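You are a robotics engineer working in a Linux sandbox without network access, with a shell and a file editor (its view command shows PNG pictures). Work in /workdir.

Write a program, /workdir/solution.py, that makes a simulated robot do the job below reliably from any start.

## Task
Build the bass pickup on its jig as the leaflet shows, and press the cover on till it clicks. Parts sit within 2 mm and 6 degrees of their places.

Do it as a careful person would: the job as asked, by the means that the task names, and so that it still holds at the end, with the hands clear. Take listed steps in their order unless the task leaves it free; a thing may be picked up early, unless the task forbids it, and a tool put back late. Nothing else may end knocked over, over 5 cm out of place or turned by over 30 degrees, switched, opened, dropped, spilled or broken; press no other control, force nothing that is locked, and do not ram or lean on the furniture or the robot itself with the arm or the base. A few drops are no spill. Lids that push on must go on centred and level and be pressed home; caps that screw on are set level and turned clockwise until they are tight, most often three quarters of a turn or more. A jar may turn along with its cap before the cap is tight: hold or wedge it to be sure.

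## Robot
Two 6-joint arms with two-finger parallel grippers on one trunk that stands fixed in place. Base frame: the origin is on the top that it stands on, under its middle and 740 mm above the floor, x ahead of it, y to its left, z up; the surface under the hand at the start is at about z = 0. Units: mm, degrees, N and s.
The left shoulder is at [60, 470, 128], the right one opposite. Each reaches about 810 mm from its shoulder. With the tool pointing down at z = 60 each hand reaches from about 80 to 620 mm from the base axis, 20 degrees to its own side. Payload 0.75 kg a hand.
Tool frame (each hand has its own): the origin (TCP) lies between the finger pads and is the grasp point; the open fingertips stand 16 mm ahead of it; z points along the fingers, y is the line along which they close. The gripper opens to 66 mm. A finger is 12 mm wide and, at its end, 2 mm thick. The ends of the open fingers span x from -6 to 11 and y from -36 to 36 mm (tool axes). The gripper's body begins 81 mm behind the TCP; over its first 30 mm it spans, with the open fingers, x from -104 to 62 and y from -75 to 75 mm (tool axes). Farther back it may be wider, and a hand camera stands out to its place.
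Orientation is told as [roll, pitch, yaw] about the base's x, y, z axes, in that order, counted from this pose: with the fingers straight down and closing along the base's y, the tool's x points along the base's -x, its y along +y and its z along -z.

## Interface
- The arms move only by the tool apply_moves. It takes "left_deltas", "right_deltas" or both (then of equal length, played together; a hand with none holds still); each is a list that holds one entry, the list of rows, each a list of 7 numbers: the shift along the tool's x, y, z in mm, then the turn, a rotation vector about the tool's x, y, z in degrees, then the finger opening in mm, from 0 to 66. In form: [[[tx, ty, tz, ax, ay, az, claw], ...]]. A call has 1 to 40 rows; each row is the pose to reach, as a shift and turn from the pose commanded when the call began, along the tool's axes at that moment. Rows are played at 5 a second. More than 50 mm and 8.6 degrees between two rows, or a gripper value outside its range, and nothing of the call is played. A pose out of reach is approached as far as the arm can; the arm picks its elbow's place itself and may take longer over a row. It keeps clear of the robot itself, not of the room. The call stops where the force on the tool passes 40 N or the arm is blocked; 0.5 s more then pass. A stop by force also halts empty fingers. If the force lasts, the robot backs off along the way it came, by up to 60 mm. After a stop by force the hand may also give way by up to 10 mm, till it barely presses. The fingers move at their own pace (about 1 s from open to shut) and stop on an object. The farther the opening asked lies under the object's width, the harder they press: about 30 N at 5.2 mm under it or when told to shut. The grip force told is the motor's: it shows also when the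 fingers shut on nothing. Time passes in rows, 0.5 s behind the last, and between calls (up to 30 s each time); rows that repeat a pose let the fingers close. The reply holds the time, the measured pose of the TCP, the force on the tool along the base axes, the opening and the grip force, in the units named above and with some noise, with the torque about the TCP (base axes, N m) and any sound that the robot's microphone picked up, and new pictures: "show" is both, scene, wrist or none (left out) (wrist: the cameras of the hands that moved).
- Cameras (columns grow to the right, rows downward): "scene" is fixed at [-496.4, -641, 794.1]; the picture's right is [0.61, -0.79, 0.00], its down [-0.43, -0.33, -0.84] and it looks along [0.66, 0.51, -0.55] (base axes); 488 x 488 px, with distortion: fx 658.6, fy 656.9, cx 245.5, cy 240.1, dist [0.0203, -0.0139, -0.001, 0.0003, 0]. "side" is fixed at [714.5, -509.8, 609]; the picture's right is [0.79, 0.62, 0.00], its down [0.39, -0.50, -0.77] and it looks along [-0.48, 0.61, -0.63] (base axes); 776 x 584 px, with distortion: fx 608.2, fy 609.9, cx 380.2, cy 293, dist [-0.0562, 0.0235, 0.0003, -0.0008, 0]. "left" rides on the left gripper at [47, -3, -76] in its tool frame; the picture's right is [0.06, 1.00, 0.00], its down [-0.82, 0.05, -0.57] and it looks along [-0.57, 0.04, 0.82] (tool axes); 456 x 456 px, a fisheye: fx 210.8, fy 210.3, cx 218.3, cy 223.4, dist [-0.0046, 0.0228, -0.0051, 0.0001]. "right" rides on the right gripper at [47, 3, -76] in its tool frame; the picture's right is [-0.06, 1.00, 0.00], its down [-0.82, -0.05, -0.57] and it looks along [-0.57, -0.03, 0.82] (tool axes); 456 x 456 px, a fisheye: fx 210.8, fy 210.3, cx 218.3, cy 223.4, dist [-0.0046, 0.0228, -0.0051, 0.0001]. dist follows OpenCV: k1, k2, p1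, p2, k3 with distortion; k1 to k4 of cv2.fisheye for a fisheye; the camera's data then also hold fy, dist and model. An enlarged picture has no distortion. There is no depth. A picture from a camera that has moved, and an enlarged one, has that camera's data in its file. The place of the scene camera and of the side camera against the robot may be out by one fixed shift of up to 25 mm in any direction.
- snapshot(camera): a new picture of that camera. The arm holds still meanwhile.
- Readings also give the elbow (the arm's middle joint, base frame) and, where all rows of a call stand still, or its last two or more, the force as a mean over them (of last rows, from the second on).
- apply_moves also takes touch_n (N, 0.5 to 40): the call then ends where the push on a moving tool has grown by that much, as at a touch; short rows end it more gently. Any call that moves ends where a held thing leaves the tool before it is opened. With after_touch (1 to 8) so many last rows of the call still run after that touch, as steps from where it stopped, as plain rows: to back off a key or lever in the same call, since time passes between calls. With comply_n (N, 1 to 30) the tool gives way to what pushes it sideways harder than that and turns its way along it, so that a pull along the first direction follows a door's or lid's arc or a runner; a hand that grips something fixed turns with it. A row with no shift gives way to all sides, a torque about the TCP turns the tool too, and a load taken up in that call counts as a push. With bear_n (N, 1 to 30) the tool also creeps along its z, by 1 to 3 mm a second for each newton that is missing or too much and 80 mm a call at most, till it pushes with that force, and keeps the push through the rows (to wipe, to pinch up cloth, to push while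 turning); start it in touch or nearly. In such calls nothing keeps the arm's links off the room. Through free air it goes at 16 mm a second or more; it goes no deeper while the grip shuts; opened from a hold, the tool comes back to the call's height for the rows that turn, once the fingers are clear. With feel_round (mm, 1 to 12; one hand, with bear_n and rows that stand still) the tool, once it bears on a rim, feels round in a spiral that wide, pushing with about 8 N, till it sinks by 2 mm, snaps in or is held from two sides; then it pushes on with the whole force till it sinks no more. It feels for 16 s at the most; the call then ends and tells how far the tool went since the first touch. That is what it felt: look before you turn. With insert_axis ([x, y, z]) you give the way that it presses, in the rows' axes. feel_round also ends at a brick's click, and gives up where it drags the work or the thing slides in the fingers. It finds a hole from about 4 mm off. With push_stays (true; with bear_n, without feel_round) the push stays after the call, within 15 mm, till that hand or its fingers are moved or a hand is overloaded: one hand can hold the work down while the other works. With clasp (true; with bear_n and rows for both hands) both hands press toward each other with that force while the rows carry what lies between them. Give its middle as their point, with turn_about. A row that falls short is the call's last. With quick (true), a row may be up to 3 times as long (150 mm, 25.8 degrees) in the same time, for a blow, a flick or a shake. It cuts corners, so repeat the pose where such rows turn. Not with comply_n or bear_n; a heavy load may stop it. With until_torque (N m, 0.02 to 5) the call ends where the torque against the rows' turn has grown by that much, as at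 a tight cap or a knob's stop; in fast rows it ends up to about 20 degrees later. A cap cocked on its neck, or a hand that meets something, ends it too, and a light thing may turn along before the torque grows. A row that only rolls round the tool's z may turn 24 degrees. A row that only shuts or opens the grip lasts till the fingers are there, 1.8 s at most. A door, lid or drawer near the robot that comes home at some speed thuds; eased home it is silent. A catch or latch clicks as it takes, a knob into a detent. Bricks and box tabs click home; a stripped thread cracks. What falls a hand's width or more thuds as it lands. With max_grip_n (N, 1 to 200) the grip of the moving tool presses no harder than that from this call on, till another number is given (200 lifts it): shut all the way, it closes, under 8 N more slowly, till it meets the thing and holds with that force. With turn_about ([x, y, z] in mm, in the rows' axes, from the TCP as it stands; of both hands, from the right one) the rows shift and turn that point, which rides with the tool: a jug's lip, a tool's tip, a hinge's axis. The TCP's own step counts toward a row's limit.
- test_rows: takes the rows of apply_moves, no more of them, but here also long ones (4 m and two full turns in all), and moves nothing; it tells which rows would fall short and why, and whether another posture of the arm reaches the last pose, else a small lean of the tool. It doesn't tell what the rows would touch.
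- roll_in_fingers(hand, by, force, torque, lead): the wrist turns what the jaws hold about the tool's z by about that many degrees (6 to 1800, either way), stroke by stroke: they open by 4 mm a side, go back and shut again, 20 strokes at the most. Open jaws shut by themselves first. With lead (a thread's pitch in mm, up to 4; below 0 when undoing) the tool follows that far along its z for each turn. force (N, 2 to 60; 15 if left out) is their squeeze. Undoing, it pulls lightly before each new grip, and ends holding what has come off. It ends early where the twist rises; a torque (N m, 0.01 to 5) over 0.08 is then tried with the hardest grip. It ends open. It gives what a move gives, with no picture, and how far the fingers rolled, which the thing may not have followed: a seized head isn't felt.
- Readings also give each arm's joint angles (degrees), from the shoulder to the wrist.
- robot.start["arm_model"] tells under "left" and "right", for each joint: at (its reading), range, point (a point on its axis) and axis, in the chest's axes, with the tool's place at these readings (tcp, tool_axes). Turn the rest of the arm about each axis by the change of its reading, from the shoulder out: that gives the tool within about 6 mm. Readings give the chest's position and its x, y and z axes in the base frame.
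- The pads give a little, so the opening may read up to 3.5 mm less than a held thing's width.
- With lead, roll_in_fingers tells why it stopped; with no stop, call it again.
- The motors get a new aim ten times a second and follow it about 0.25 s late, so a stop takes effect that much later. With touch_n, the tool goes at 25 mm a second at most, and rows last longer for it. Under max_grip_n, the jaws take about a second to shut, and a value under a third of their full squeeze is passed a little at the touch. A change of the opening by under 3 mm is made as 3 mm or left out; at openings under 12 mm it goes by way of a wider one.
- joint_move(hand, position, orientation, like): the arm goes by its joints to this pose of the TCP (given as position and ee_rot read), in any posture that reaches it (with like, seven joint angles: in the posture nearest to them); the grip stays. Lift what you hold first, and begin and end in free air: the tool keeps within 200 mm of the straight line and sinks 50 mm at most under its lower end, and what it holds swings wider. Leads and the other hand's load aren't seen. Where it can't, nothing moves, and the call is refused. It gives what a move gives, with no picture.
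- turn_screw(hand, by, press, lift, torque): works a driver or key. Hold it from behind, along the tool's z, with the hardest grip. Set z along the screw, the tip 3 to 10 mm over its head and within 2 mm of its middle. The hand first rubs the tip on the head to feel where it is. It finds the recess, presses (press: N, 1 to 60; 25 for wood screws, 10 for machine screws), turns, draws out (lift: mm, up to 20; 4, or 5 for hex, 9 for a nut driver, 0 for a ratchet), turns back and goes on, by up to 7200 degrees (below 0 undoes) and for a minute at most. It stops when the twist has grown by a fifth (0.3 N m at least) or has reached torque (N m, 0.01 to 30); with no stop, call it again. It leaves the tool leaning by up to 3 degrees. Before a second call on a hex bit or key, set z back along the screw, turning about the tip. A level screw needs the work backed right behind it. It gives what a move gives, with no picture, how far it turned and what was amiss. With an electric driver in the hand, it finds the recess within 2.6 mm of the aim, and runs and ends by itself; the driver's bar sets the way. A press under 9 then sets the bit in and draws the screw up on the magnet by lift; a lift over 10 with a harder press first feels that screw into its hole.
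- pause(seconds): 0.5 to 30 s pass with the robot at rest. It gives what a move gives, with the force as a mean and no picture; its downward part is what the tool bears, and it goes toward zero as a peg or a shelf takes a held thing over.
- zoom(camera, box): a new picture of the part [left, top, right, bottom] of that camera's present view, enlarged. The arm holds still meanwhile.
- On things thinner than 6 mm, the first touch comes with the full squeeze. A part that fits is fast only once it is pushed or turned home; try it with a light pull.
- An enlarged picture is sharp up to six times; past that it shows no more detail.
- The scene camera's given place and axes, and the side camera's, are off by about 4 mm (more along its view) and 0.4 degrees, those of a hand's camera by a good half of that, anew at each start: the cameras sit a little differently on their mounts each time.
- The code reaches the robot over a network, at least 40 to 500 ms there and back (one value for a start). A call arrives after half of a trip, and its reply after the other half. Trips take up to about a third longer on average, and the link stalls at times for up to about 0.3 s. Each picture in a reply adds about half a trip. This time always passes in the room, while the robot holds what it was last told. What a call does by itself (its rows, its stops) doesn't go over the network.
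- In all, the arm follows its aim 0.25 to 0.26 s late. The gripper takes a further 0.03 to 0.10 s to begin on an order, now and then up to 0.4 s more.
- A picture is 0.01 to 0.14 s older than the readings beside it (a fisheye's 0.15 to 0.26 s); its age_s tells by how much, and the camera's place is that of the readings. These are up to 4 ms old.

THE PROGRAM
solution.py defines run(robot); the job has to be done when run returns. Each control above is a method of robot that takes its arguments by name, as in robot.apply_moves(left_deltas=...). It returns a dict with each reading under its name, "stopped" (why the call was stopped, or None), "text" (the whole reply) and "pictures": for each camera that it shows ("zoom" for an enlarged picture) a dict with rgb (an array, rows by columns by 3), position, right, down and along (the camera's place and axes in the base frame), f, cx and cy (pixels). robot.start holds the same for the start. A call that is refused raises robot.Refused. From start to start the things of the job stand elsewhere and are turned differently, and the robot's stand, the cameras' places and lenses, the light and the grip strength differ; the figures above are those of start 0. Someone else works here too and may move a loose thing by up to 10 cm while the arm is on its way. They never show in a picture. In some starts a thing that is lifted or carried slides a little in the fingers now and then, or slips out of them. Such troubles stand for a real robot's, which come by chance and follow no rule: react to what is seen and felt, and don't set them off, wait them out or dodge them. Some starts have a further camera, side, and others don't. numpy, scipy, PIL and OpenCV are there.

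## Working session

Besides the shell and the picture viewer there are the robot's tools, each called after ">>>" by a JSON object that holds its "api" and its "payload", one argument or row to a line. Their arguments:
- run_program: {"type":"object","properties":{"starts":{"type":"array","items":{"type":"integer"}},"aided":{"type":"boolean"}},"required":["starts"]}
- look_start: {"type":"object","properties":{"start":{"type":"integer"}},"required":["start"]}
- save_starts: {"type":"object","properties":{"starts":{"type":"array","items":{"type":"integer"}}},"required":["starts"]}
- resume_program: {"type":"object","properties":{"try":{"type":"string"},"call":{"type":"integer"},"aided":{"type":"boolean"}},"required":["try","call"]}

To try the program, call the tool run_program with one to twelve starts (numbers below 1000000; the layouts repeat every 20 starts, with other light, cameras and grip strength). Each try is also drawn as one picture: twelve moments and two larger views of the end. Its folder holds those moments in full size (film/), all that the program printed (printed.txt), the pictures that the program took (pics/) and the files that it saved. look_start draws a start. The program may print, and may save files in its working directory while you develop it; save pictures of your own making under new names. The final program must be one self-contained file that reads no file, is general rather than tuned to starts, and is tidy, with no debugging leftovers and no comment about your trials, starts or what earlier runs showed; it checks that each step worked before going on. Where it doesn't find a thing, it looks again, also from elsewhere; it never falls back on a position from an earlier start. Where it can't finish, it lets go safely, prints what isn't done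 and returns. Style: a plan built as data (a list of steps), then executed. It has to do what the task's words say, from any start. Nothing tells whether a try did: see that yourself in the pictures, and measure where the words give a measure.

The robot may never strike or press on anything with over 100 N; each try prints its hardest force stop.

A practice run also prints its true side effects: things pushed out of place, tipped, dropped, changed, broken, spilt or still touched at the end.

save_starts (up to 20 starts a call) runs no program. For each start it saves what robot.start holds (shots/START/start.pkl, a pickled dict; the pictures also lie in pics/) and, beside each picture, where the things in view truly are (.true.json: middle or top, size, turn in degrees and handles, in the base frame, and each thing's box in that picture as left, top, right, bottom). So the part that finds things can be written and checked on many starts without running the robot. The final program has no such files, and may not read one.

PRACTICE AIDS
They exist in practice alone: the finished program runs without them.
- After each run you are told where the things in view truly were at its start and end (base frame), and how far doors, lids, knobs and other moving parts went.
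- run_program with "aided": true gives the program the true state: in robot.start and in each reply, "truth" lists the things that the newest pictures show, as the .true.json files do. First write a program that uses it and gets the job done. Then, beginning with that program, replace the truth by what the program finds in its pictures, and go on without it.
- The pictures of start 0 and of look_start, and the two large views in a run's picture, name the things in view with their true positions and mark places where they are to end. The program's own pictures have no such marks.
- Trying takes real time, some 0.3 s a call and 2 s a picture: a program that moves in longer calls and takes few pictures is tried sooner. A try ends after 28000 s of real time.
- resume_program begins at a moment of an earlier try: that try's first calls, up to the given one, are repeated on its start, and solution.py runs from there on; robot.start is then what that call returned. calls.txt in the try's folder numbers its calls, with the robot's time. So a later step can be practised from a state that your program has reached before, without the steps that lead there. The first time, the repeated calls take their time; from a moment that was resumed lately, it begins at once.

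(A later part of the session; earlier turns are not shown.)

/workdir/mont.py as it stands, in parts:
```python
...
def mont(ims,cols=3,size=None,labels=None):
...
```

```bash
cd /workdir && cat an2.py an4.py mont.py plot.py lay.py && python lay.py
```

```text
import pickle,sys,itertools
from geo import *;from mont import mont
np.set_printoptions(precision=2,suppress=True,linewidth=200)
def gscore(v,T,sh,i,blur):
    if not hasattr(v,'G') or v.Gb!=blur:
        im=prep(v);gx=cv2.Sobel(im,-1,1,0)/8;gy=cv2.Sobel(im,-1,0,1)/8
        xx,yy,xy=(gx*gx).sum(2),(gy*gy).sum(2),(gx*gy).sum(2);m=xx+yy+16
        v.G=cv2.GaussianBlur(np.dstack([(xx-yy)/m,2*xy/m]),(0,0),blur);v.Gb=blur
    X,u,t,n,ln=trace(v,T,sh,i);u=u.astype(np.float32)
    g=cv2.remap(v.G,u[None,:,0],u[None,:,1],cv2.INTER_LINEAR)[0]
    return ((g[:,0]*(n[:,0]**2-n[:,1]**2)+g[:,1]*2*n[:,0]*n[:,1])*sh.w[i]).sum()
def coarse(v,T,sh,rng=18,st=2):
    W=inv(v.T);i=sh.seen(inv(W@T)[:3,3])[::2];best=[]
    for a in(-3,0,3):
      for x in np.arange(-rng,rng+1,st):
        for y in np.arange(-rng,rng+1,st):
            U=T@twist(np.array([x,y,0,0,0,np.radians(a)]));best.append((gscore(v,W@U,sh,i,3),U))
    best.sort(key=lambda b:-b[0]);return [b[1] for b in best[:5]]
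if __name__=='__main__':
  out=[]
  for run in sys.argv[1:]:
    st,log=pickle.load(open(f'runs/{run}/log.pkl','rb'))
    for k,l in enumerate(log):
        if l['tag'] in('grip','own'): continue
        l['tag']=l['tag'].replace('pickup jig','jig')
        t=min([t for t in st['truth'] if l['tag'] in t['name']],key=lambda t:np.linalg.norm(np.subtract(t['centre'],l['r'][l['h']+'_position'])))
        T=pose(rot([0,0,np.radians(t['yaw'])]),t['centre'][:2]+[t['foot_top_z'][0]])
        f,p=G[l['tag']];sh=f(p).done();v=View(l['zoom'])
        if l['tag']=='jig' and 'start16' in run and k>0:
            c=[T,pose(rot([0,0,np.radians(52)]),[163,38,0])]
        else: c=[T]
        U,q=max((refine([v],U,sh) for T in c for U in coarse(v,T,sh)),key=lambda a:a[1])
        print(run,k,l['tag'],round(q,2),delta(T,U));l['fit']=U;l['q']=q;l['run']=run;out.append(l)
  pickle.dump(out,open('fits.pkl','wb'))
import pickle,sys
from geo import *
from scipy.optimize import least_squares
np.set_printoptions(precision=2,suppress=True,linewidth=200)
L=pickle.load(open('fits.pkl','rb'))
sh=jig(G['jig'][1]).done()
for run in('008_start1','008_start16'):
  st,_=pickle.load(open(f'runs/{run}/log.pkl','rb'))
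  for h in('left','right'):
    ch=Chain(st,h);D=[]
    for l in L:
        if l['run']!=run or l['h']!=h or l['tag']!='jig': continue
        vz,vr=View(l['zoom']),View(l['raw'])
        T,q=refine([vz],l['fit'],sh,(6,4,3,2,2));T2,q2=refine([vr],T,sh,(3,2,2))
        Tt=read_pose(l['r'],h);qq=ch.ik(Tt,np.radians(np.array(l['r'][h+'_joint angles'])[JOINTS]))
        if q>.7: D.append((qq,inv(vz.T)@T,inv(Tt)@vz.T,T,delta(T,T2)))
    print(run,h,len(D),'raw-zoom',np.mean([d[4] for d in D],0),np.std([d[4] for d in D],0))
    X=D[0][2];print(' X spread',np.std([delta(X,d[2]) for d in D],0))
    pickle.dump((ch,D),open(f'cal_{run}_{h}.pkl','wb'))
    def res(x,show=False):
        Jg=pose(rot([0,0,x[14]]),[x[12],x[13],0])@J0
        E=np.array([delta(ch.fk(q+np.radians(x[:6]))@X@twist(x[6:12]*[1,1,1,.01745,.01745,.01745])@M,Jg) for q,M,*_ in D])
        if show: return E
        return np.r_[(E/[.3,.3,.3,.2,.2,.2]).ravel(),x[:6]/2,x[6:9]/2,x[9:12]/.25]
    J0=D[3][3];J0=pose(rot([0,0,np.arctan2(J0[1,0],J0[0,0])]),[*J0[:2,3],0])
    x=least_squares(res,np.zeros(15),loss='soft_l1').x
    print(' dq',x[:6],'mount',x[6:12],'jig',(pose(rot([0,0,x[14]]),[x[12],x[13],0])@J0)[:2,3]);E=res(x,True);print(' rms',E.std(0),'before',np.std([delta(J0,d[3]) for d in D],0))
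    if h=='right': print(np.c_[E,np.degrees([d[0] for d in D])])
import sys,cv2,numpy as np
def mont(ims,cols=3,size=None,labels=None):
    if size: ims=[cv2.resize(i,(size,int(size*i.shape[0]/i.shape[1])),interpolation=cv2.INTER_AREA if size<i.shape[1] else cv2.INTER_CUBIC) for i in ims]
    h=max(i.shape[0] for i in ims);w=max(i.shape[1] for i in ims)
    rows=(len(ims)+cols-1)//cols
    M=np.zeros((rows*h,cols*w,3),np.uint8)
    for k,i in enumerate(ims):
        y,x=k//cols*h,k%cols*w
        M[y:y+i.shape[0],x:x+i.shape[1]]=i
        if labels: cv2.putText(M,str(labels[k]),(x+3,y+14),0,0.45,(0,255,255),1)
    return M
if __name__=='__main__':
    out,cols,size=sys.argv[1],int(sys.argv[2]),int(sys.argv[3])
    fs=sys.argv[4:]
    cv2.imwrite(out,mont([cv2.imread(f) for f in fs],cols,size,['/'.join(f.split('/')[-3::2]) for f in fs]))
import cv2,numpy as np
COL=[(200,0,0),(0,0,220),(0,140,0),(0,150,200),(160,0,160),(120,120,0),(0,0,0),(120,120,120)]
def plot(series,title='',w=520,h=300,line=True):
    im=np.full((h,w,3),255,np.uint8)
    series=[(np.arange(len(s)),np.asarray(s,float)) if not isinstance(s,tuple) else (np.asarray(s[0],float),np.asarray(s[1],float)) for s in series]
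    X=np.concatenate([s[0] for s in series]);Y=np.concatenate([s[1] for s in series])
    x0,x1,y0,y1=np.nanmin(X),np.nanmax(X),np.nanmin(Y),np.nanmax(Y)
    x1+=1e-9;y1+=1e-9
    f=lambda x,y:(int(45+(x-x0)/(x1-x0)*(w-55)),int(h-20-(y-y0)/(y1-y0)*(h-40)))
    def ticks(a,b):
        s=10**np.floor(np.log10((b-a)/3));s*=[m for m in(1,2,5,10) if (b-a)/(s*m)<9][0]
        return np.arange(np.ceil(a/s)*s,b,s)
    for t in ticks(x0,x1): cv2.line(im,f(t,y0),f(t,y1),(225,)*3);cv2.putText(im,'%g'%round(t,4),(f(t,y0)[0]-10,h-5),0,.35,(0,0,0))
    for t in ticks(y0,y1): cv2.line(im,f(x0,t),f(x1,t),(225,)*3);cv2.putText(im,'%g'%round(t,4),(2,f(x0,t)[1]+3),0,.35,(0,0,0))
    for k,(x,y) in enumerate(series):
        P=[f(a,b) for a,b in zip(x,y) if np.isfinite(b)]
        if line: cv2.polylines(im,[np.array(P)],False,COL[k%8],1,cv2.LINE_AA)
        for p in P: cv2.circle(im,p,2,COL[k%8],-1)
    cv2.putText(im,title,(50,13),0,.45,(0,0,0))
    return im
import json,glob,pickle
for s in range(20):
    T={}
    for f in glob.glob(f'shots/{s}/pics/*.true.json'):
        for t in json.load(open(f))['things']:
            T[(t['name'],tuple(t['centre']))]=t
    d=pickle.load(open(f'shots/{s}/start.pkl','rb'))
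    print('==',s,list(d['pictures']),d['left_position'],d['right_position'],d['chest position'],d['arm_model']['left']['point'][1], d['pictures']['left']['f'],d['pictures']['left']['rgb'].shape, d['pictures']['scene']['position'])
    for k in sorted(T):
        t=T[k]
        if 'pole' in t['name']: continue
        print('  ',t['name'],t['centre'],t['size'],t['yaw'],t['tilt'],t['foot_top_z'],{a:b for a,b in t.items() if a not in('name','centre','size','yaw','tilt','foot_top_z','box')})
    print('   poles',[(*T[k]['centre'],T[k]['tilt']) for k in T if 'pole' in k[0]], {tuple(T[k]['size']) for k in T if 'pole' in k[0]})
== 0 ['scene', 'right', 'left', 'side'] [349.6, 44.4, 213.2] [284.1, -211.0, 291.1] [-0.2, 0.1, 128.0] [60.0, 470.0, 0.0] 210.8 (456, 456, 3) [-496.4 -641.   794.1]
   brass baseplate [258.0, 247.0, 26.0] [114.0, 51.0, 20.0] -92.0 0 [16.0, 36.0] {}
   copper coil [373.0, -137.0, 21.0] [87.0, 22.0, 13.0] 169.0 0 [14.0, 27.0] {}
   copper coil [447.0, -228.0, 7.0] [87.0, 22.0, 13.0] 93.0 0 [0.0, 13.0] {}
   ferrite bar [318.0, 245.0, 19.0] [68.0, 12.0, 6.0] -92.0 0 [16.0, 22.0] {}
   pickup cover [372.0, 217.0, 19.0] [94.0, 51.0, 22.0] -106.0 0 [8.0, 30.0] {}
   pickup jig [287.0, 44.0, 17.0] [170.0, 110.0, 34.0] 171.0 0 [0.0, 34.0] {}
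   pickup leaflet [564.0, 44.0, 133.0] [420.0, 193.0, 265.0] -92.0 0 [0.0, 265.0] {}
   shell board [313.0, 245.0, 8.0] [140.0, 220.0, 16.0] -92.0 0 [0.0, 16.0] {}
   poles [(265.0, -78.0, 12.0, 0), (331.0, -81.0, 12.0, 0), (227.0, -81.0, 12.0, 0), (250.0, -257.0, 12.0, 0), (292.0, -111.0, 18.0, 0), (292.0, -147.0, 18.0, 0), (292.0, -183.0, 18.0, 0), (292.0, -219.0, 18.0, 0)] {(10.0, 10.0, 23.0)}
== 1 ['scene', 'right', 'left', 'side'] [394.3, 469.5, 201.7] [292.9, -299.6, 342.1] [0.0, 0.1, 127.8] [60.0, 470.0, 0.0] 210.8 (456, 456, 3) [-184.2 -375.4  744.8]
   brass baseplate [267.0, 238.0, 26.0] [114.0, 51.0, 20.0] -89.0 0 [16.0, 36.0] {}
   copper coil [292.0, -104.0, 21.0] [87.0, 22.0, 13.0] 29.0 0 [14.0, 27.0] {}
   copper coil [417.0, -111.0, 21.0] [87.0, 22.0, 13.0] 85.0 0 [14.0, 27.0] {}
   ferrite bar [327.0, 239.0, 19.0] [68.0, 12.0, 6.0] -89.0 0 [16.0, 22.0] {}
   pickup cover [395.0, 239.0, 19.0] [94.0, 51.0, 22.0] -89.0 0 [8.0, 30.0] {}
   pickup jig [302.0, 42.0, 17.0] [170.0, 110.0, 34.0] -82.0 0 [0.0, 34.0] {}
   shell board [322.0, 239.0, 8.0] [140.0, 220.0, 16.0] -89.0 0 [0.0, 16.0] {}
   poles [(379.0, -77.0, 12.0, 0), (438.0, -255.0, 12.0, 0), (209.0, -82.0, 12.0, 0), (250.0, -219.0, 18.0, 0), (377.0, -249.0, 12.0, 0), (343.0, -250.0, 12.0, 0), (292.0, -183.0, 18.0, 0), (292.0, -219.0, 18.0, 0), (320.0, -165.0, 7.0, 0)] {(10.0, 10.0, 23.0), (150.0, 220.0, 14.0)}
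== 2 ['scene', 'right', 'left', 'side'] [287.1, 1.8, 212.2] [315.9, -381.7, 333.4] [0.1, -0.1, 127.9] [60.0, 470.0, 0.0] 210.8 (456, 456, 3) [ -63.  -500.6  830.1]
   brass baseplate [179.0, 228.0, 26.0] [114.0, 51.0, 20.0] -90.0 0 [16.0, 36.0] {}
   copper coil [88.0, -78.0, 11.0] [87.0, 22.0, 13.0] 95.0 90 [0.0, 22.0] {}
   copper coil [270.0, -94.0, 21.0] [87.0, 22.0, 13.0] -2.0 0 [14.0, 27.0] {}
   ferrite bar [239.0, 227.0, 19.0] [68.0, 12.0, 6.0] -90.0 0 [16.0, 22.0] {}
   pickup cover [291.0, 229.0, 19.0] [94.0, 51.0, 22.0] -90.0 0 [8.0, 30.0] {}
   pickup jig [220.0, 40.0, 17.0] [170.0, 110.0, 34.0] -90.0 0 [0.0, 34.0] {}
   pickup leaflet [470.0, 39.0, 133.0] [420.0, 193.0, 265.0] -88.0 0 [0.0, 265.0] {}
   poles [(150.0, -111.0, 18.0, 0), (200.0, -74.0, 12.0, 0), (344.0, -142.0, 12.0, 0), (150.0, -219.0, 18.0, 0), (261.0, -250.0, 12.0, 0), (192.0, -147.0, 18.0, 0), (192.0, -183.0, 18.0, 0), (202.0, -251.0, 12.0, 0), (220.0, -165.0, 7.0, 0)] {(10.0, 10.0, 23.0), (150.0, 220.0, 14.0)}
== 3 ['scene', 'right', 'left', 'side'] [351.1, 29.9, 213.2] [287.4, -206.6, 278.4] [0.0, 0.0, 128.1] [60.0, 470.0, 0.0] 210.8 (456, 456, 3) [-116.7 -303.9  833.1]
   brass baseplate [265.0, 240.0, 26.0] [114.0, 51.0, 20.0] -90.0 0 [16.0, 36.0] {}
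   copper coil [229.0, -251.0, 18.0] [87.0, 22.0, 13.0] -107.0 15 [0.0, 36.0] {}
   copper coil [348.0, -165.0, 21.0] [87.0, 22.0, 13.0] -90.0 0 [14.0, 27.0] {}
   ferrite bar [325.0, 240.0, 19.0] [68.0, 12.0, 6.0] -90.0 0 [16.0, 22.0] {}
   pickup cover [448.0, 305.0, 16.0] [94.0, 51.0, 22.0] -19.0 7 [0.0, 31.0] {}
   pickup jig [239.0, 53.0, 17.0] [170.0, 110.0, 34.0] 129.0 0 [0.0, 34.0] {}
   pickup leaflet [569.0, -8.0, 133.0] [420.0, 193.0, 265.0] -93.0 0 [0.0, 265.0] {}
   poles [(274.0, -77.0, 12.0, 0), (311.0, -78.0, 12.0, 0), (438.0, -201.0, 12.0, 0), (443.0, -252.0, 12.0, 0), (292.0, -111.0, 18.0, 0), (345.0, -79.0, 12.0, 0), (292.0, -183.0, 18.0, 0), (292.0, -219.0, 18.0, 0), (320.0, -165.0, 7.0, 0)] {(10.0, 10.0, 23.0), (150.0, 220.0, 14.0)}
== 4 ['scene', 'right', 'left', 'side'] [287.6, 3.2, 212.9] [319.1, -270.2, 253.4] [0.0, 0.1, 128.1] [60.0, 470.0, 0.0] 210.8 (456, 456, 3) [-230.2 -395.3  735. ]
   brass baseplate [215.0, 240.0, 26.0] [114.0, 51.0, 20.0] -90.0 0 [16.0, 36.0] {}
   copper coil [321.0, -134.0, 21.0] [87.0, 22.0, 13.0] -50.0 0 [14.0, 27.0] {}
   copper coil [347.0, -236.0, 21.0] [87.0, 22.0, 13.0] -98.0 0 [14.0, 27.0] {}
   ferrite bar [275.0, 240.0, 19.0] [68.0, 12.0, 6.0] -90.0 0 [16.0, 22.0] {}
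   pickup cover [346.0, 301.0, 19.0] [94.0, 51.0, 22.0] 42.0 0 [8.0, 30.0] {}
   pickup jig [210.0, 76.0, 17.0] [170.0, 110.0, 34.0] 12.0 0 [0.0, 34.0] {}
   pickup leaflet [529.0, 55.0, 133.0] [420.0, 193.0, 265.0] -90.0 0 [0.0, 265.0] {}
   poles [(378.0, -77.0, 12.0, 0), (385.0, -187.0, 12.0, 0), (145.0, -186.0, 12.0, 0), (300.0, -73.0, 12.0, 0), (242.0, -111.0, 18.0, 0), (242.0, -147.0, 18.0, 0), (242.0, -183.0, 18.0, 0), (237.0, -246.0, 12.0, 0), (270.0, -165.0, 7.0, 0)] {(10.0, 10.0, 23.0), (150.0, 220.0, 14.0)}
== 5 ['scene', 'right', 'left', 'side'] [395.2, 470.9, 232.9] [324.2, -386.6, 240.0] [0.1, 0.0, 127.9] [60.0, 470.0, 0.0] 210.8 (456, 456, 3) [-188.6 -356.5  877.5]
   brass baseplate [266.0, 223.0, 26.0] [114.0, 51.0, 20.0] -81.0 0 [16.0, 36.0] {}
   copper coil [369.0, -264.0, 11.0] [87.0, 22.0, 13.0] -175.0 90 [0.0, 22.0] {}
   copper coil [403.0, -165.0, 21.0] [87.0, 22.0, 13.0] -90.0 0 [14.0, 27.0] {}
   ferrite bar [326.0, 233.0, 19.0] [68.0, 12.0, 6.0] -81.0 0 [16.0, 22.0] {}
   pickup cover [394.0, 216.0, 19.0] [94.0, 51.0, 22.0] 76.0 0 [8.0, 30.0] {}
   pickup jig [249.0, 26.0, 17.0] [170.0, 110.0, 34.0] -64.0 0 [0.0, 34.0] {}
   shell board [321.0, 232.0, 8.0] [140.0, 220.0, 16.0] -81.0 0 [0.0, 16.0] {}
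   poles [(250.0, -111.0, 18.0, 0), (202.0, -200.0, 12.0, 0), (245.0, -252.0, 12.0, 0), (441.0, -222.0, 12.0, 0), (292.0, -111.0, 18.0, 0), (292.0, -147.0, 18.0, 0), (365.0, -64.0, 5.0, 90), (292.0, -219.0, 18.0, 0), (320.0, -165.0, 7.0, 0)] {(10.0, 10.0, 23.0), (150.0, 220.0, 14.0)}
== 6 ['scene', 'right', 'left', 'side'] [345.5, 65.4, 213.7] [291.1, -301.2, 328.6] [-0.0, 0.1, 128.0] [60.0, 470.0, 0.0] 210.8 (456, 456, 3) [-125.8 -442.8  754.6]
   brass baseplate [265.0, 240.0, 26.0] [114.0, 51.0, 20.0] -90.0 0 [16.0, 36.0] {}
   copper coil [322.0, -93.0, 21.0] [87.0, 22.0, 13.0] 8.0 0 [14.0, 27.0] {}
   copper coil [451.0, -97.0, 11.0] [87.0, 22.0, 13.0] 95.0 90 [0.0, 22.0] {}
   ferrite bar [325.0, 240.0, 19.0] [68.0, 12.0, 6.0] -90.0 0 [16.0, 22.0] {}
   pickup cover [393.0, 240.0, 19.0] [94.0, 51.0, 22.0] -90.0 0 [8.0, 30.0] {}
   pickup jig [267.0, 57.0, 17.0] [170.0, 110.0, 34.0] -64.0 0 [0.0, 34.0] {}
   pickup leaflet [577.0, 80.0, 133.0] [420.0, 193.0, 265.0] -91.0 0 [0.0, 265.0] {}
   shell board [320.0, 240.0, 8.0] [140.0, 220.0, 16.0] -90.0 0 [0.0, 16.0] {}
   poles [(202.0, -107.0, 12.0, 0), (189.0, -143.0, 5.0, 90), (250.0, -183.0, 18.0, 0), (414.0, -257.0, 12.0, 0), (292.0, -183.0, 18.0, 0), (292.0, -147.0, 18.0, 0), (287.0, -250.0, 12.0, 0), (292.0, -219.0, 18.0, 0)] {(10.0, 10.0, 23.0)}
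== 7 ['scene', 'right', 'left', 'side'] [350.5, 37.7, 213.4] [301.2, -341.2, 320.2] [-0.0, -0.0, 128.1] [60.0, 470.0, 0.0] 210.8 (456, 456, 3) [ 797.8 -416.1  585.5]
   brass baseplate [252.0, 238.0, 26.0] [114.0, 51.0, 20.0] -90.0 0 [16.0, 36.0] {}
   copper coil [371.0, -193.0, 21.0] [87.0, 22.0, 13.0] 65.0 0 [14.0, 27.0] {}
   copper coil [428.0, -209.0, 21.0] [87.0, 22.0, 13.0] 88.0 0 [14.0, 27.0] {}
   ferrite bar [312.0, 237.0, 19.0] [68.0, 12.0, 6.0] -90.0 0 [16.0, 22.0] {}
   pickup cover [391.0, 265.0, 19.0] [94.0, 51.0, 22.0] 78.0 0 [8.0, 30.0] {}
   pickup jig [349.0, 45.0, 17.0] [170.0, 110.0, 34.0] 33.0 0 [0.0, 34.0] {}
   pickup leaflet [568.0, 0.0, 133.0] [420.0, 193.0, 265.0] -90.0 0 [0.0, 265.0] {}
   shell board [307.0, 237.0, 8.0] [140.0, 220.0, 16.0] -90.0 0 [0.0, 16.0] {}
   poles [(250.0, -111.0, 18.0, 0), (199.0, -242.0, 12.0, 0), (339.0, -83.0, 12.0, 0), (362.0, -267.0, 12.0, 0), (292.0, -111.0, 18.0, 0), (292.0, -147.0, 18.0, 0), (292.0, -183.0, 18.0, 0), (292.0, -219.0, 18.0, 0)] {(10.0, 10.0, 23.0)}
== 8 ['scene', 'right', 'left', 'side'] [394.6, 470.6, 202.0] [341.0, -396.5, 324.4] [-0.1, 0.0, 128.0] [60.0, 470.0, 0.0] 210.8 (456, 456, 3) [-293.  -472.3  742.6]
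   brass baseplate [215.0, 190.0, 26.0] [114.0, 51.0, 20.0] -90.0 0 [16.0, 36.0] {}
   copper coil [329.0, -193.0, 21.0] [87.0, 22.0, 13.0] -118.0 0 [14.0, 27.0] {}
   copper coil [364.0, -298.0, 18.0] [87.0, 22.0, 13.0] -134.0 18 [0.0, 37.0] {}
   ferrite bar [275.0, 190.0, 19.0] [68.0, 12.0, 6.0] -90.0 0 [16.0, 22.0] {}
   pickup cover [351.0, 149.0, 19.0] [94.0, 51.0, 22.0] 84.0 0 [8.0, 30.0] {}
   pickup jig [295.0, -14.0, 17.0] [170.0, 110.0, 34.0] 110.0 0 [0.0, 34.0] {}
   shell board [270.0, 190.0, 8.0] [140.0, 220.0, 16.0] -90.0 0 [0.0, 16.0] {}
   poles [(150.0, -133.0, 12.0, 0), (248.0, -132.0, 12.0, 0), (389.0, -152.0, 12.0, 0), (185.0, -117.0, 5.0, 90), (242.0, -161.0, 18.0, 0), (242.0, -197.0, 18.0, 0), (235.0, -312.0, 5.0, 90), (284.0, -302.0, 12.0, 0), (270.0, -215.0, 7.0, 0)] {(10.0, 10.0, 23.0), (150.0, 220.0, 14.0)}
== 9 ['scene', 'right', 'left', 'side'] [347.7, 55.4, 213.4] [344.3, -236.8, 263.0] [-0.0, 0.3, 128.0] [60.0, 470.0, 0.0] 210.8 (456, 456, 3) [ -90.8 -388.5  794.8]
   brass baseplate [206.0, 229.0, 26.0] [114.0, 51.0, 20.0] -91.0 0 [16.0, 36.0] {}
   copper coil [326.0, -119.0, 21.0] [87.0, 22.0, 13.0] 163.0 0 [14.0, 27.0] {}
   copper coil [377.0, -209.0, 21.0] [87.0, 22.0, 13.0] 76.0 0 [14.0, 27.0] {}
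   ferrite bar [266.0, 228.0, 19.0] [68.0, 12.0, 6.0] -91.0 0 [16.0, 22.0] {}
   pickup cover [351.0, 304.0, 17.0] [94.0, 51.0, 22.0] -101.0 8 [0.0, 34.0] {}
   pickup jig [287.0, 39.0, 17.0] [170.0, 110.0, 34.0] -168.0 0 [0.0, 34.0] {}
   pickup leaflet [533.0, 28.0, 133.0] [420.0, 193.0, 265.0] -90.0 0 [0.0, 265.0] {}
   poles [(178.0, -72.0, 12.0, 0), (392.0, -76.0, 12.0, 0), (144.0, -226.0, 12.0, 0), (162.0, -252.0, 12.0, 0), (242.0, -111.0, 18.0, 0), (219.0, -247.0, 12.0, 0), (252.0, -262.0, 5.0, 90), (242.0, -219.0, 18.0, 0), (270.0, -165.0, 7.0, 0)] {(10.0, 10.0, 23.0), (150.0, 220.0, 14.0)}
== 10 ['scene', 'right', 'left', 'side'] [346.7, 61.6, 213.5] [276.7, -220.4, 307.6] [-0.0, -0.0, 128.1] [60.0, 470.0, 0.0] 210.8 (456, 456, 3) [-272.9 -488.4  625. ]
   brass baseplate [215.0, 240.0, 26.0] [114.0, 51.0, 20.0] -90.0 0 [16.0, 36.0] {}
   copper coil [318.0, -155.0, 21.0] [87.0, 22.0, 13.0] -89.0 0 [14.0, 27.0] {}
   copper coil [353.0, -165.0, 21.0] [87.0, 22.0, 13.0] -90.0 0 [14.0, 27.0] {}
   ferrite bar [275.0, 240.0, 19.0] [68.0, 12.0, 6.0] -90.0 0 [16.0, 22.0] {}
   pickup cover [353.0, 253.0, 19.0] [94.0, 51.0, 22.0] 121.0 0 [8.0, 30.0] {}
   pickup jig [288.0, 85.0, 17.0] [170.0, 110.0, 34.0] 177.0 0 [0.0, 34.0] {}
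   pickup leaflet [522.0, -48.0, 133.0] [420.0, 193.0, 265.0] -86.0 0 [0.0, 265.0] {}
   shell board [270.0, 240.0, 8.0] [140.0, 220.0, 16.0] -90.0 0 [0.0, 16.0] {}
   poles [(146.0, -251.0, 12.0, 0), (143.0, -100.0, 12.0, 0), (232.0, -77.0, 12.0, 0), (180.0, -260.0, 5.0, 90), (242.0, -111.0, 18.0, 0), (293.0, -252.0, 12.0, 0), (242.0, -183.0, 18.0, 0), (242.0, -219.0, 18.0, 0)] {(10.0, 10.0, 23.0)}
== 11 ['scene', 'right', 'left', 'side'] [287.4, -7.3, 213.3] [360.4, -352.6, 274.4] [-0.1, 0.3, 128.0] [60.0, 470.0, 0.0] 210.8 (456, 456, 3) [-134.2 -105.9 1338.3]
   brass baseplate [257.0, 176.0, 26.0] [114.0, 51.0, 20.0] -98.0 0 [16.0, 36.0] {}
   copper coil [348.0, -165.0, 21.0] [87.0, 22.0, 13.0] -90.0 0 [14.0, 27.0] {}
   copper coil [403.0, -165.0, 21.0] [87.0, 22.0, 13.0] -90.0 0 [14.0, 27.0] {}
   ferrite bar [317.0, 168.0, 19.0] [68.0, 12.0, 6.0] -98.0 0 [16.0, 22.0] {}
   pickup cover [421.0, 182.0, 17.0] [94.0, 51.0, 22.0] 87.0 9 [0.0, 34.0] {}
   pickup jig [267.0, -2.0, 17.0] [170.0, 110.0, 34.0] -170.0 0 [0.0, 34.0] {}
   shell board [312.0, 169.0, 8.0] [140.0, 220.0, 16.0] -98.0 0 [0.0, 16.0] {}
   poles [(192.0, -152.0, 12.0, 0), (195.0, -221.0, 12.0, 0), (342.0, -253.0, 12.0, 0), (250.0, -219.0, 18.0, 0), (292.0, -111.0, 18.0, 0), (293.0, -252.0, 12.0, 0), (292.0, -183.0, 18.0, 0), (292.0, -219.0, 18.0, 0), (320.0, -165.0, 7.0, 0)] {(10.0, 10.0, 23.0), (150.0, 220.0, 14.0)}
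== 12 ['scene', 'right', 'left', 'side'] [287.3, -3.2, 213.1] [340.9, -365.5, 252.7] [-0.0, 0.1, 128.0] [60.0, 470.0, 0.0] 210.8 (456, 456, 3) [ 697.2 -526.3  669.9]
   brass baseplate [265.0, 190.0, 26.0] [114.0, 51.0, 20.0] -90.0 0 [16.0, 36.0] {}
   copper coil [336.0, -170.0, 21.0] [87.0, 22.0, 13.0] 93.0 0 [14.0, 27.0] {}
   copper coil [396.0, -307.0, 16.0] [87.0, 22.0, 13.0] -131.0 14 [0.0, 33.0] {}
   ferrite bar [325.0, 190.0, 19.0] [68.0, 12.0, 6.0] -90.0 0 [16.0, 22.0] {}
   pickup cover [415.0, 278.0, 17.0] [94.0, 51.0, 22.0] -123.0 6 [0.0, 33.0] {}
   pickup jig [374.0, 16.0, 17.0] [170.0, 110.0, 34.0] -90.0 0 [0.0, 34.0] {}
   shell board [320.0, 190.0, 8.0] [140.0, 220.0, 16.0] -90.0 0 [0.0, 16.0] {}
   poles [(195.0, -282.0, 12.0, 0), (250.0, -197.0, 18.0, 0), (250.0, -233.0, 18.0, 0), (234.0, -307.0, 12.0, 0), (292.0, -161.0, 18.0, 0), (292.0, -197.0, 18.0, 0), (292.0, -233.0, 18.0, 0), (292.0, -269.0, 18.0, 0), (320.0, -215.0, 7.0, 0)] {(10.0, 10.0, 23.0), (150.0, 220.0, 14.0)}
== 13 ['scene', 'right', 'left', 'side'] [288.0, -2.9, 213.2] [283.1, -308.5, 311.9] [-0.0, -0.1, 128.0] [60.0, 470.0, 0.0] 210.8 (456, 456, 3) [775.9 -64.6 698. ]
   brass baseplate [224.0, 178.0, 26.0] [114.0, 51.0, 20.0] -82.0 0 [16.0, 36.0] {}
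   copper coil [298.0, -215.0, 21.0] [87.0, 22.0, 13.0] -90.0 0 [14.0, 27.0] {}
   copper coil [353.0, -215.0, 21.0] [87.0, 22.0, 13.0] -90.0 0 [14.0, 27.0] {}
   ferrite bar [284.0, 186.0, 19.0] [68.0, 12.0, 6.0] -82.0 0 [16.0, 22.0] {}
   pickup cover [351.0, 195.0, 19.0] [94.0, 51.0, 22.0] -82.0 0 [8.0, 30.0] {}
   pickup jig [228.0, -20.0, 17.0] [170.0, 110.0, 34.0] -135.0 0 [0.0, 34.0] {}
   pickup leaflet [526.0, -36.0, 133.0] [420.0, 193.0, 265.0] -90.0 0 [0.0, 265.0] {}
   shell board [279.0, 185.0, 8.0] [140.0, 220.0, 16.0] -82.0 0 [0.0, 16.0] {}
   poles [(153.0, -180.0, 12.0, 0), (359.0, -295.0, 12.0, 0), (395.0, -164.0, 12.0, 0), (395.0, -255.0, 12.0, 0), (242.0, -161.0, 18.0, 0), (242.0, -197.0, 18.0, 0), (280.0, -314.0, 5.0, 90), (242.0, -269.0, 18.0, 0)] {(10.0, 10.0, 23.0)}
== 14 ['scene', 'right', 'left', 'side'] [350.4, 27.1, 213.0] [352.9, -370.8, 299.4] [-0.1, 0.0, 128.2] [60.0, 470.0, 0.0] 210.8 (456, 456, 3) [-288.6 -552.6  576.7]
   brass baseplate [270.0, 232.0, 26.0] [114.0, 51.0, 20.0] -95.0 0 [16.0, 36.0] {}
   copper coil [348.0, -165.0, 21.0] [87.0, 22.0, 13.0] -90.0 0 [14.0, 27.0] {}
   copper coil [409.0, -220.0, 21.0] [87.0, 22.0, 13.0] 132.0 0 [14.0, 27.0] {}
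   ferrite bar [330.0, 227.0, 19.0] [68.0, 12.0, 6.0] -95.0 0 [16.0, 22.0] {}
   pickup cover [409.0, 275.0, 19.0] [94.0, 51.0, 22.0] -108.0 0 [8.0, 30.0] {}
   pickup jig [275.0, 25.0, 17.0] [170.0, 110.0, 34.0] -98.0 0 [0.0, 34.0] {}
   pickup leaflet [574.0, 112.0, 133.0] [420.0, 193.0, 265.0] -88.0 0 [0.0, 265.0] {}
   poles [(198.0, -194.0, 12.0, 0), (208.0, -246.0, 12.0, 0), (193.0, -98.0, 12.0, 0), (250.0, -219.0, 18.0, 0), (292.0, -111.0, 18.0, 0), (308.0, -253.0, 12.0, 0), (292.0, -183.0, 18.0, 0), (259.0, -263.0, 5.0, 90), (320.0, -165.0, 7.0, 0)] {(10.0, 10.0, 23.0), (150.0, 220.0, 14.0)}
== 15 ['scene', 'right', 'left', 'side'] [394.5, 468.5, 202.0] [285.5, -306.7, 306.0] [0.0, 0.0, 127.9] [60.0, 470.0, 0.0] 210.8 (456, 456, 3) [-258.6 -368.9  822.1]
   brass baseplate [216.0, 212.0, 26.0] [114.0, 51.0, 20.0] -72.0 0 [16.0, 36.0] {}
   copper coil [298.0, -165.0, 21.0] [87.0, 22.0, 13.0] -90.0 0 [14.0, 27.0] {}
   copper coil [334.0, -235.0, 21.0] [87.0, 22.0, 13.0] 176.0 0 [14.0, 27.0] {}
   ferrite bar [273.0, 231.0, 19.0] [68.0, 12.0, 6.0] -72.0 0 [16.0, 22.0] {}
   pickup cover [337.0, 253.0, 19.0] [94.0, 51.0, 22.0] -72.0 0 [8.0, 30.0] {}
   pickup jig [263.0, 21.0, 17.0] [170.0, 110.0, 34.0] 5.0 0 [0.0, 34.0] {}
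   shell board [268.0, 229.0, 8.0] [140.0, 220.0, 16.0] -72.0 0 [0.0, 16.0] {}
   poles [(145.0, -87.0, 12.0, 0), (142.0, -170.0, 12.0, 0), (245.0, -79.0, 12.0, 0), (200.0, -219.0, 18.0, 0), (242.0, -111.0, 18.0, 0), (242.0, -147.0, 18.0, 0), (242.0, -183.0, 18.0, 0), (254.0, -248.0, 12.0, 0), (270.0, -165.0, 7.0, 0)] {(10.0, 10.0, 23.0), (150.0, 220.0, 14.0)}
== 16 ['scene', 'right', 'left', 'side'] [287.5, 10.8, 213.7] [305.6, -286.7, 326.8] [0.0, 0.1, 128.0] [60.0, 470.0, 0.0] 210.8 (456, 456, 3) [524.8 562.1 718.5]
   brass baseplate [264.0, 244.0, 26.0] [114.0, 51.0, 20.0] -88.0 0 [16.0, 36.0] {}
   copper coil [348.0, -165.0, 21.0] [87.0, 22.0, 13.0] -90.0 0 [14.0, 27.0] {}
   copper coil [403.0, -165.0, 21.0] [87.0, 22.0, 13.0] -90.0 0 [14.0, 27.0] {}
   ferrite bar [324.0, 246.0, 19.0] [68.0, 12.0, 6.0] -88.0 0 [16.0, 22.0] {}
   pickup cover [393.0, 289.0, 19.0] [94.0, 51.0, 22.0] 137.0 0 [8.0, 30.0] {}
   pickup jig [237.0, 42.0, 17.0] [170.0, 110.0, 34.0] 53.0 0 [0.0, 34.0] {}
   shell board [319.0, 246.0, 8.0] [140.0, 220.0, 16.0] -88.0 0 [0.0, 16.0] {}
   poles [(252.0, -80.0, 12.0, 0), (422.0, -256.0, 12.0, 0), (198.0, -81.0, 12.0, 0), (250.0, -219.0, 18.0, 0), (284.0, -251.0, 12.0, 0), (292.0, -147.0, 18.0, 0), (292.0, -183.0, 18.0, 0), (347.0, -251.0, 12.0, 0), (320.0, -165.0, 7.0, 0)] {(10.0, 10.0, 23.0), (150.0, 220.0, 14.0)}
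== 17 ['scene', 'right', 'left', 'side'] [394.5, 471.4, 201.9] [315.8, -275.3, 335.1] [-0.1, 0.0, 127.9] [60.0, 470.0, 0.0] 210.8 (456, 456, 3) [-141.2 -571.8 1110.1]
   brass baseplate [266.0, 231.0, 26.0] [114.0, 51.0, 20.0] -81.0 0 [16.0, 36.0] {}
   copper coil [322.0, -158.0, 21.0] [87.0, 22.0, 13.0] -92.0 0 [14.0, 27.0] {}
   copper coil [403.0, -137.0, 21.0] [87.0, 22.0, 13.0] -21.0 0 [14.0, 27.0] {}
   ferrite bar [325.0, 241.0, 19.0] [68.0, 12.0, 6.0] -81.0 0 [16.0, 22.0] {}
   pickup cover [413.0, 274.0, 19.0] [94.0, 51.0, 22.0] -92.0 0 [8.0, 30.0] {}
   pickup jig [348.0, 23.0, 17.0] [170.0, 110.0, 34.0] -33.0 0 [0.0, 34.0] {}
   shell board [320.0, 240.0, 8.0] [140.0, 220.0, 16.0] -81.0 0 [0.0, 16.0] {}
   poles [(198.0, -85.0, 12.0, 0), (193.0, -198.0, 12.0, 0), (247.0, -256.0, 12.0, 0), (205.0, -239.0, 12.0, 0), (292.0, -111.0, 18.0, 0), (309.0, -251.0, 12.0, 0), (292.0, -183.0, 18.0, 0), (337.0, -247.0, 12.0, 0), (320.0, -165.0, 7.0, 0)] {(10.0, 10.0, 23.0), (150.0, 220.0, 14.0)}
== 18 ['scene', 'right', 'left', 'side'] [349.2, 45.1, 213.0] [284.1, -211.2, 317.1] [0.0, 0.1, 128.0] [60.0, 470.0, 0.0] 210.8 (456, 456, 3) [-159.4 -442.   662.3]
   brass baseplate [265.0, 240.0, 26.0] [114.0, 51.0, 20.0] -90.0 0 [16.0, 36.0] {}
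   copper coil [348.0, -165.0, 21.0] [87.0, 22.0, 13.0] -90.0 0 [14.0, 27.0] {}
   copper coil [419.0, -196.0, 21.0] [87.0, 22.0, 13.0] -104.0 0 [14.0, 27.0] {}
   ferrite bar [325.0, 240.0, 19.0] [68.0, 12.0, 6.0] -90.0 0 [16.0, 22.0] {}
   pickup cover [408.0, 227.0, 19.0] [94.0, 51.0, 22.0] -70.0 0 [8.0, 30.0] {}
   pickup jig [346.0, 52.0, 17.0] [170.0, 110.0, 34.0] -64.0 0 [0.0, 34.0] {}
   pickup leaflet [566.0, 50.0, 133.0] [420.0, 193.0, 265.0] -92.0 0 [0.0, 265.0] {}
   shell board [320.0, 240.0, 8.0] [140.0, 220.0, 16.0] -90.0 0 [0.0, 16.0] {}
   poles [(198.0, -120.0, 12.0, 0), (383.0, -78.0, 12.0, 0), (220.0, -77.0, 12.0, 0), (193.0, -197.0, 12.0, 0), (292.0, -111.0, 18.0, 0), (292.0, -147.0, 18.0, 0), (292.0, -183.0, 18.0, 0), (292.0, -219.0, 18.0, 0)] {(10.0, 10.0, 23.0)}
== 19 ['scene', 'right', 'left', 'side'] [287.3, -0.3, 211.7] [300.6, -353.2, 311.2] [-0.1, -0.1, 128.0] [60.0, 470.0, 0.0] 210.8 (456, 456, 3) [-340.  -489.3  623.1]
   brass baseplate [165.0, 238.0, 26.0] [114.0, 51.0, 20.0] -93.0 0 [16.0, 36.0] {}
   copper coil [253.0, -139.0, 21.0] [87.0, 22.0, 13.0] -70.0 0 [14.0, 27.0] {}
   copper coil [303.0, -165.0, 21.0] [87.0, 22.0, 13.0] -90.0 0 [14.0, 27.0] {}
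   ferrite bar [225.0, 234.0, 19.0] [68.0, 12.0, 6.0] -93.0 0 [16.0, 22.0] {}
   pickup cover [293.0, 230.0, 19.0] [94.0, 51.0, 22.0] -93.0 0 [8.0, 30.0] {}
   pickup jig [220.0, 40.0, 17.0] [170.0, 110.0, 34.0] -90.0 0 [0.0, 34.0] {}
   pickup leaflet [451.0, 99.0, 133.0] [420.0, 193.0, 265.0] -91.0 0 [0.0, 265.0] {}
   poles [(94.0, -220.0, 12.0, 0), (339.0, -215.0, 12.0, 0), (104.0, -80.0, 12.0, 0), (99.0, -250.0, 12.0, 0), (192.0, -111.0, 18.0, 0), (237.0, -261.0, 5.0, 90), (192.0, -183.0, 18.0, 0), (192.0, -219.0, 18.0, 0), (220.0, -165.0, 7.0, 0)] {(10.0, 10.0, 23.0), (150.0, 220.0, 14.0)}
```

View /workdir/start0/pics/000_side.png

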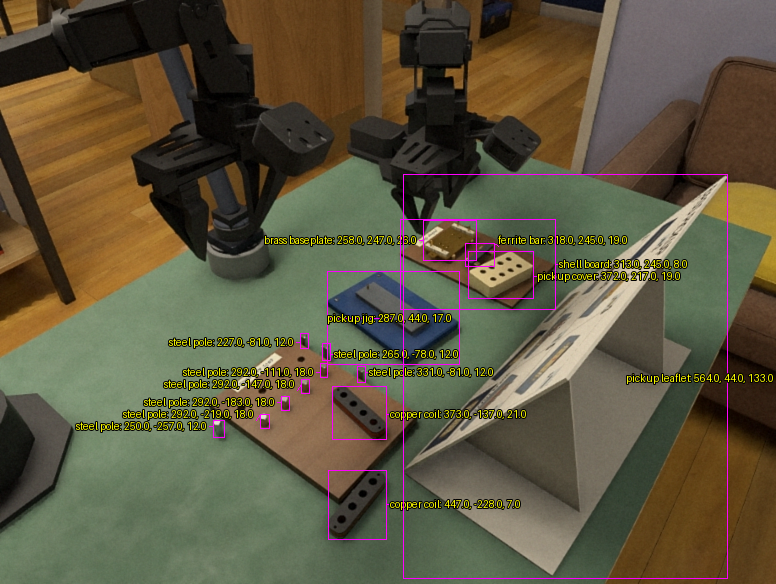

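```bash
cd /workdir && python - <<'E'
import pickle,cv2,numpy as np
from mont import mont
st,log=pickle.load(open('runs/008_start1/log.pkl','rb'))
print([(k,l['h'],l['tag']) for k,l in enumerate(log)])
ims=[];lb=[]
for k,l in enumerate(log):
    if l['tag']!='pickup jig' and l['tag']!='jig' or k in(0,3):
        ims+= [l['raw']['rgb'][...,::-1],l['zoom']['rgb'][...,::-1]];lb+=[f"{k} {l['tag']}"]*2
cv2.imwrite('v/re1.png',mont(ims[:24],6,300,lb))
E
cat solution.py; ls v runs
```

```text
[(0, 'left', 'jig'), (1, 'left', 'jig'), (2, 'left', 'jig'), (3, 'left', 'jig'), (4, 'left', 'jig'), (5, 'left', 'jig'), (6, 'left', 'jig'), (7, 'left', 'jig'), (8, 'left', 'jig'), (9, 'left', 'jig'), (10, 'left', 'jig'), (11, 'left', 'jig'), (12, 'left', 'jig'), (13, 'left', 'jig'), (14, 'left', 'jig'), (15, 'left', 'jig'), (16, 'left', 'jig'), (17, 'left', 'jig'), (18, 'left', 'brass baseplate'), (19, 'left', 'brass baseplate'), (20, 'left', 'brass baseplate'), (21, 'left', 'brass baseplate'), (22, 'left', 'brass baseplate'), (23, 'left', 'ferrite bar'), (24, 'left', 'ferrite bar'), (25, 'left', 'ferrite bar'), (26, 'left', 'ferrite bar'), (27, 'left', 'ferrite bar'), (28, 'left', 'pickup cover'), (29, 'left', 'pickup cover'), (30, 'left', 'pickup cover'), (31, 'left', 'pickup cover'), (32, 'left', 'pickup cover'), (33, 'right', 'jig'), (34, 'right', 'jig'), (35, 'right', 'jig'), (36, 'right', 'jig'), (37, 'right', 'jig'), (38, 'right', 'jig'), (39, 'right', 'jig'), (40, 'right', 'jig'), (41, 'right', 'jig'), (42, 'right', 'jig'), (43, 'right', 'jig'), (44, 'right', 'jig'), (45, 'right', 'jig'), (46, 'right', 'jig'), (47, 'right', 'jig'), (48, 'right', 'jig'), (49, 'right', 'jig'), (50, 'right', 'jig'), (51, 'right', 'copper coil'), (52, 'right', 'copper coil'), (53, 'right', 'copper coil'),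 (54, 'right', 'copper coil'), (55, 'right', 'copper coil'), (56, 'right', 'steel pole'), (57, 'right', 'steel pole'), (58, 'right', 'steel pole'), (59, 'right', 'steel pole'), (60, 'right', 'steel pole')]
import numpy as np, sys, pickle
sys.path.insert(0,'/workdir')
from dev import *
def run(robot):
    d=Dev(robot);h='right';ch=d.ch[h];log=[]
    d.go('left',tool([280,330,200],0))
    T=tool([300,40,100],90,-115,25);d.go(h,T)
    Q=[ch.ik(T,np.radians(np.array(d.r[h+'_joint angles'])[JOINTS]))]
    def go(q,n,tag):
        qs=[Q[0]+(q-Q[0])*i/n for i in range(1,n+1)]
        r=robot.apply_moves(**{h+'_deltas':[[list(delta(d.C[h],ch.fk(x)))+[66] for x in qs]]})
        d.C[h]=ch.fk(q);Q[0]=q
        log.append((tag,q,{a:b for a,b in r.items() if a not in('pictures','truth','text')}))
    def cart(v,n,tag): go(ch.ik(pose(np.eye(3),v)@d.C[h],Q[0]),n,tag)
    for j,st in((4,.03),(3,.03),(0,.012),(2,.03)):
        e=np.eye(6)[j]
        go(Q[0]-e*np.radians(1.5),3,'pre');go(Q[0]+e*np.radians(1.5),3,'pre')
        for i in range(30): go(Q[0]+e*np.radians(st),1,'j%d'%j)
    for st,n in((.3,1),(1,1),(1,5)):
        cart([0,0,25],4,'pre');cart([0,0,-25],8,'pre')
        for i in range(20): cart([0,0,-st],n,'z%g/%d'%(st,n))
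        cart([0,0,st*20],4,'pre')
    for i in range(10): go(Q[0]+np.radians([0,0,0,0,0,0]),1,'zero')
    pickle.dump((0,{k:v for k,v in robot.start.items() if k!='pictures'},log),open('log.pkl','wb'))
runs:
002_start0
003_start1
004_start1
005_start1
006_start1
006_start5
007_start1
008_start1
008_start16
009_start0
010_start1

v:
a.png
b.png
c.png
re1.png
```

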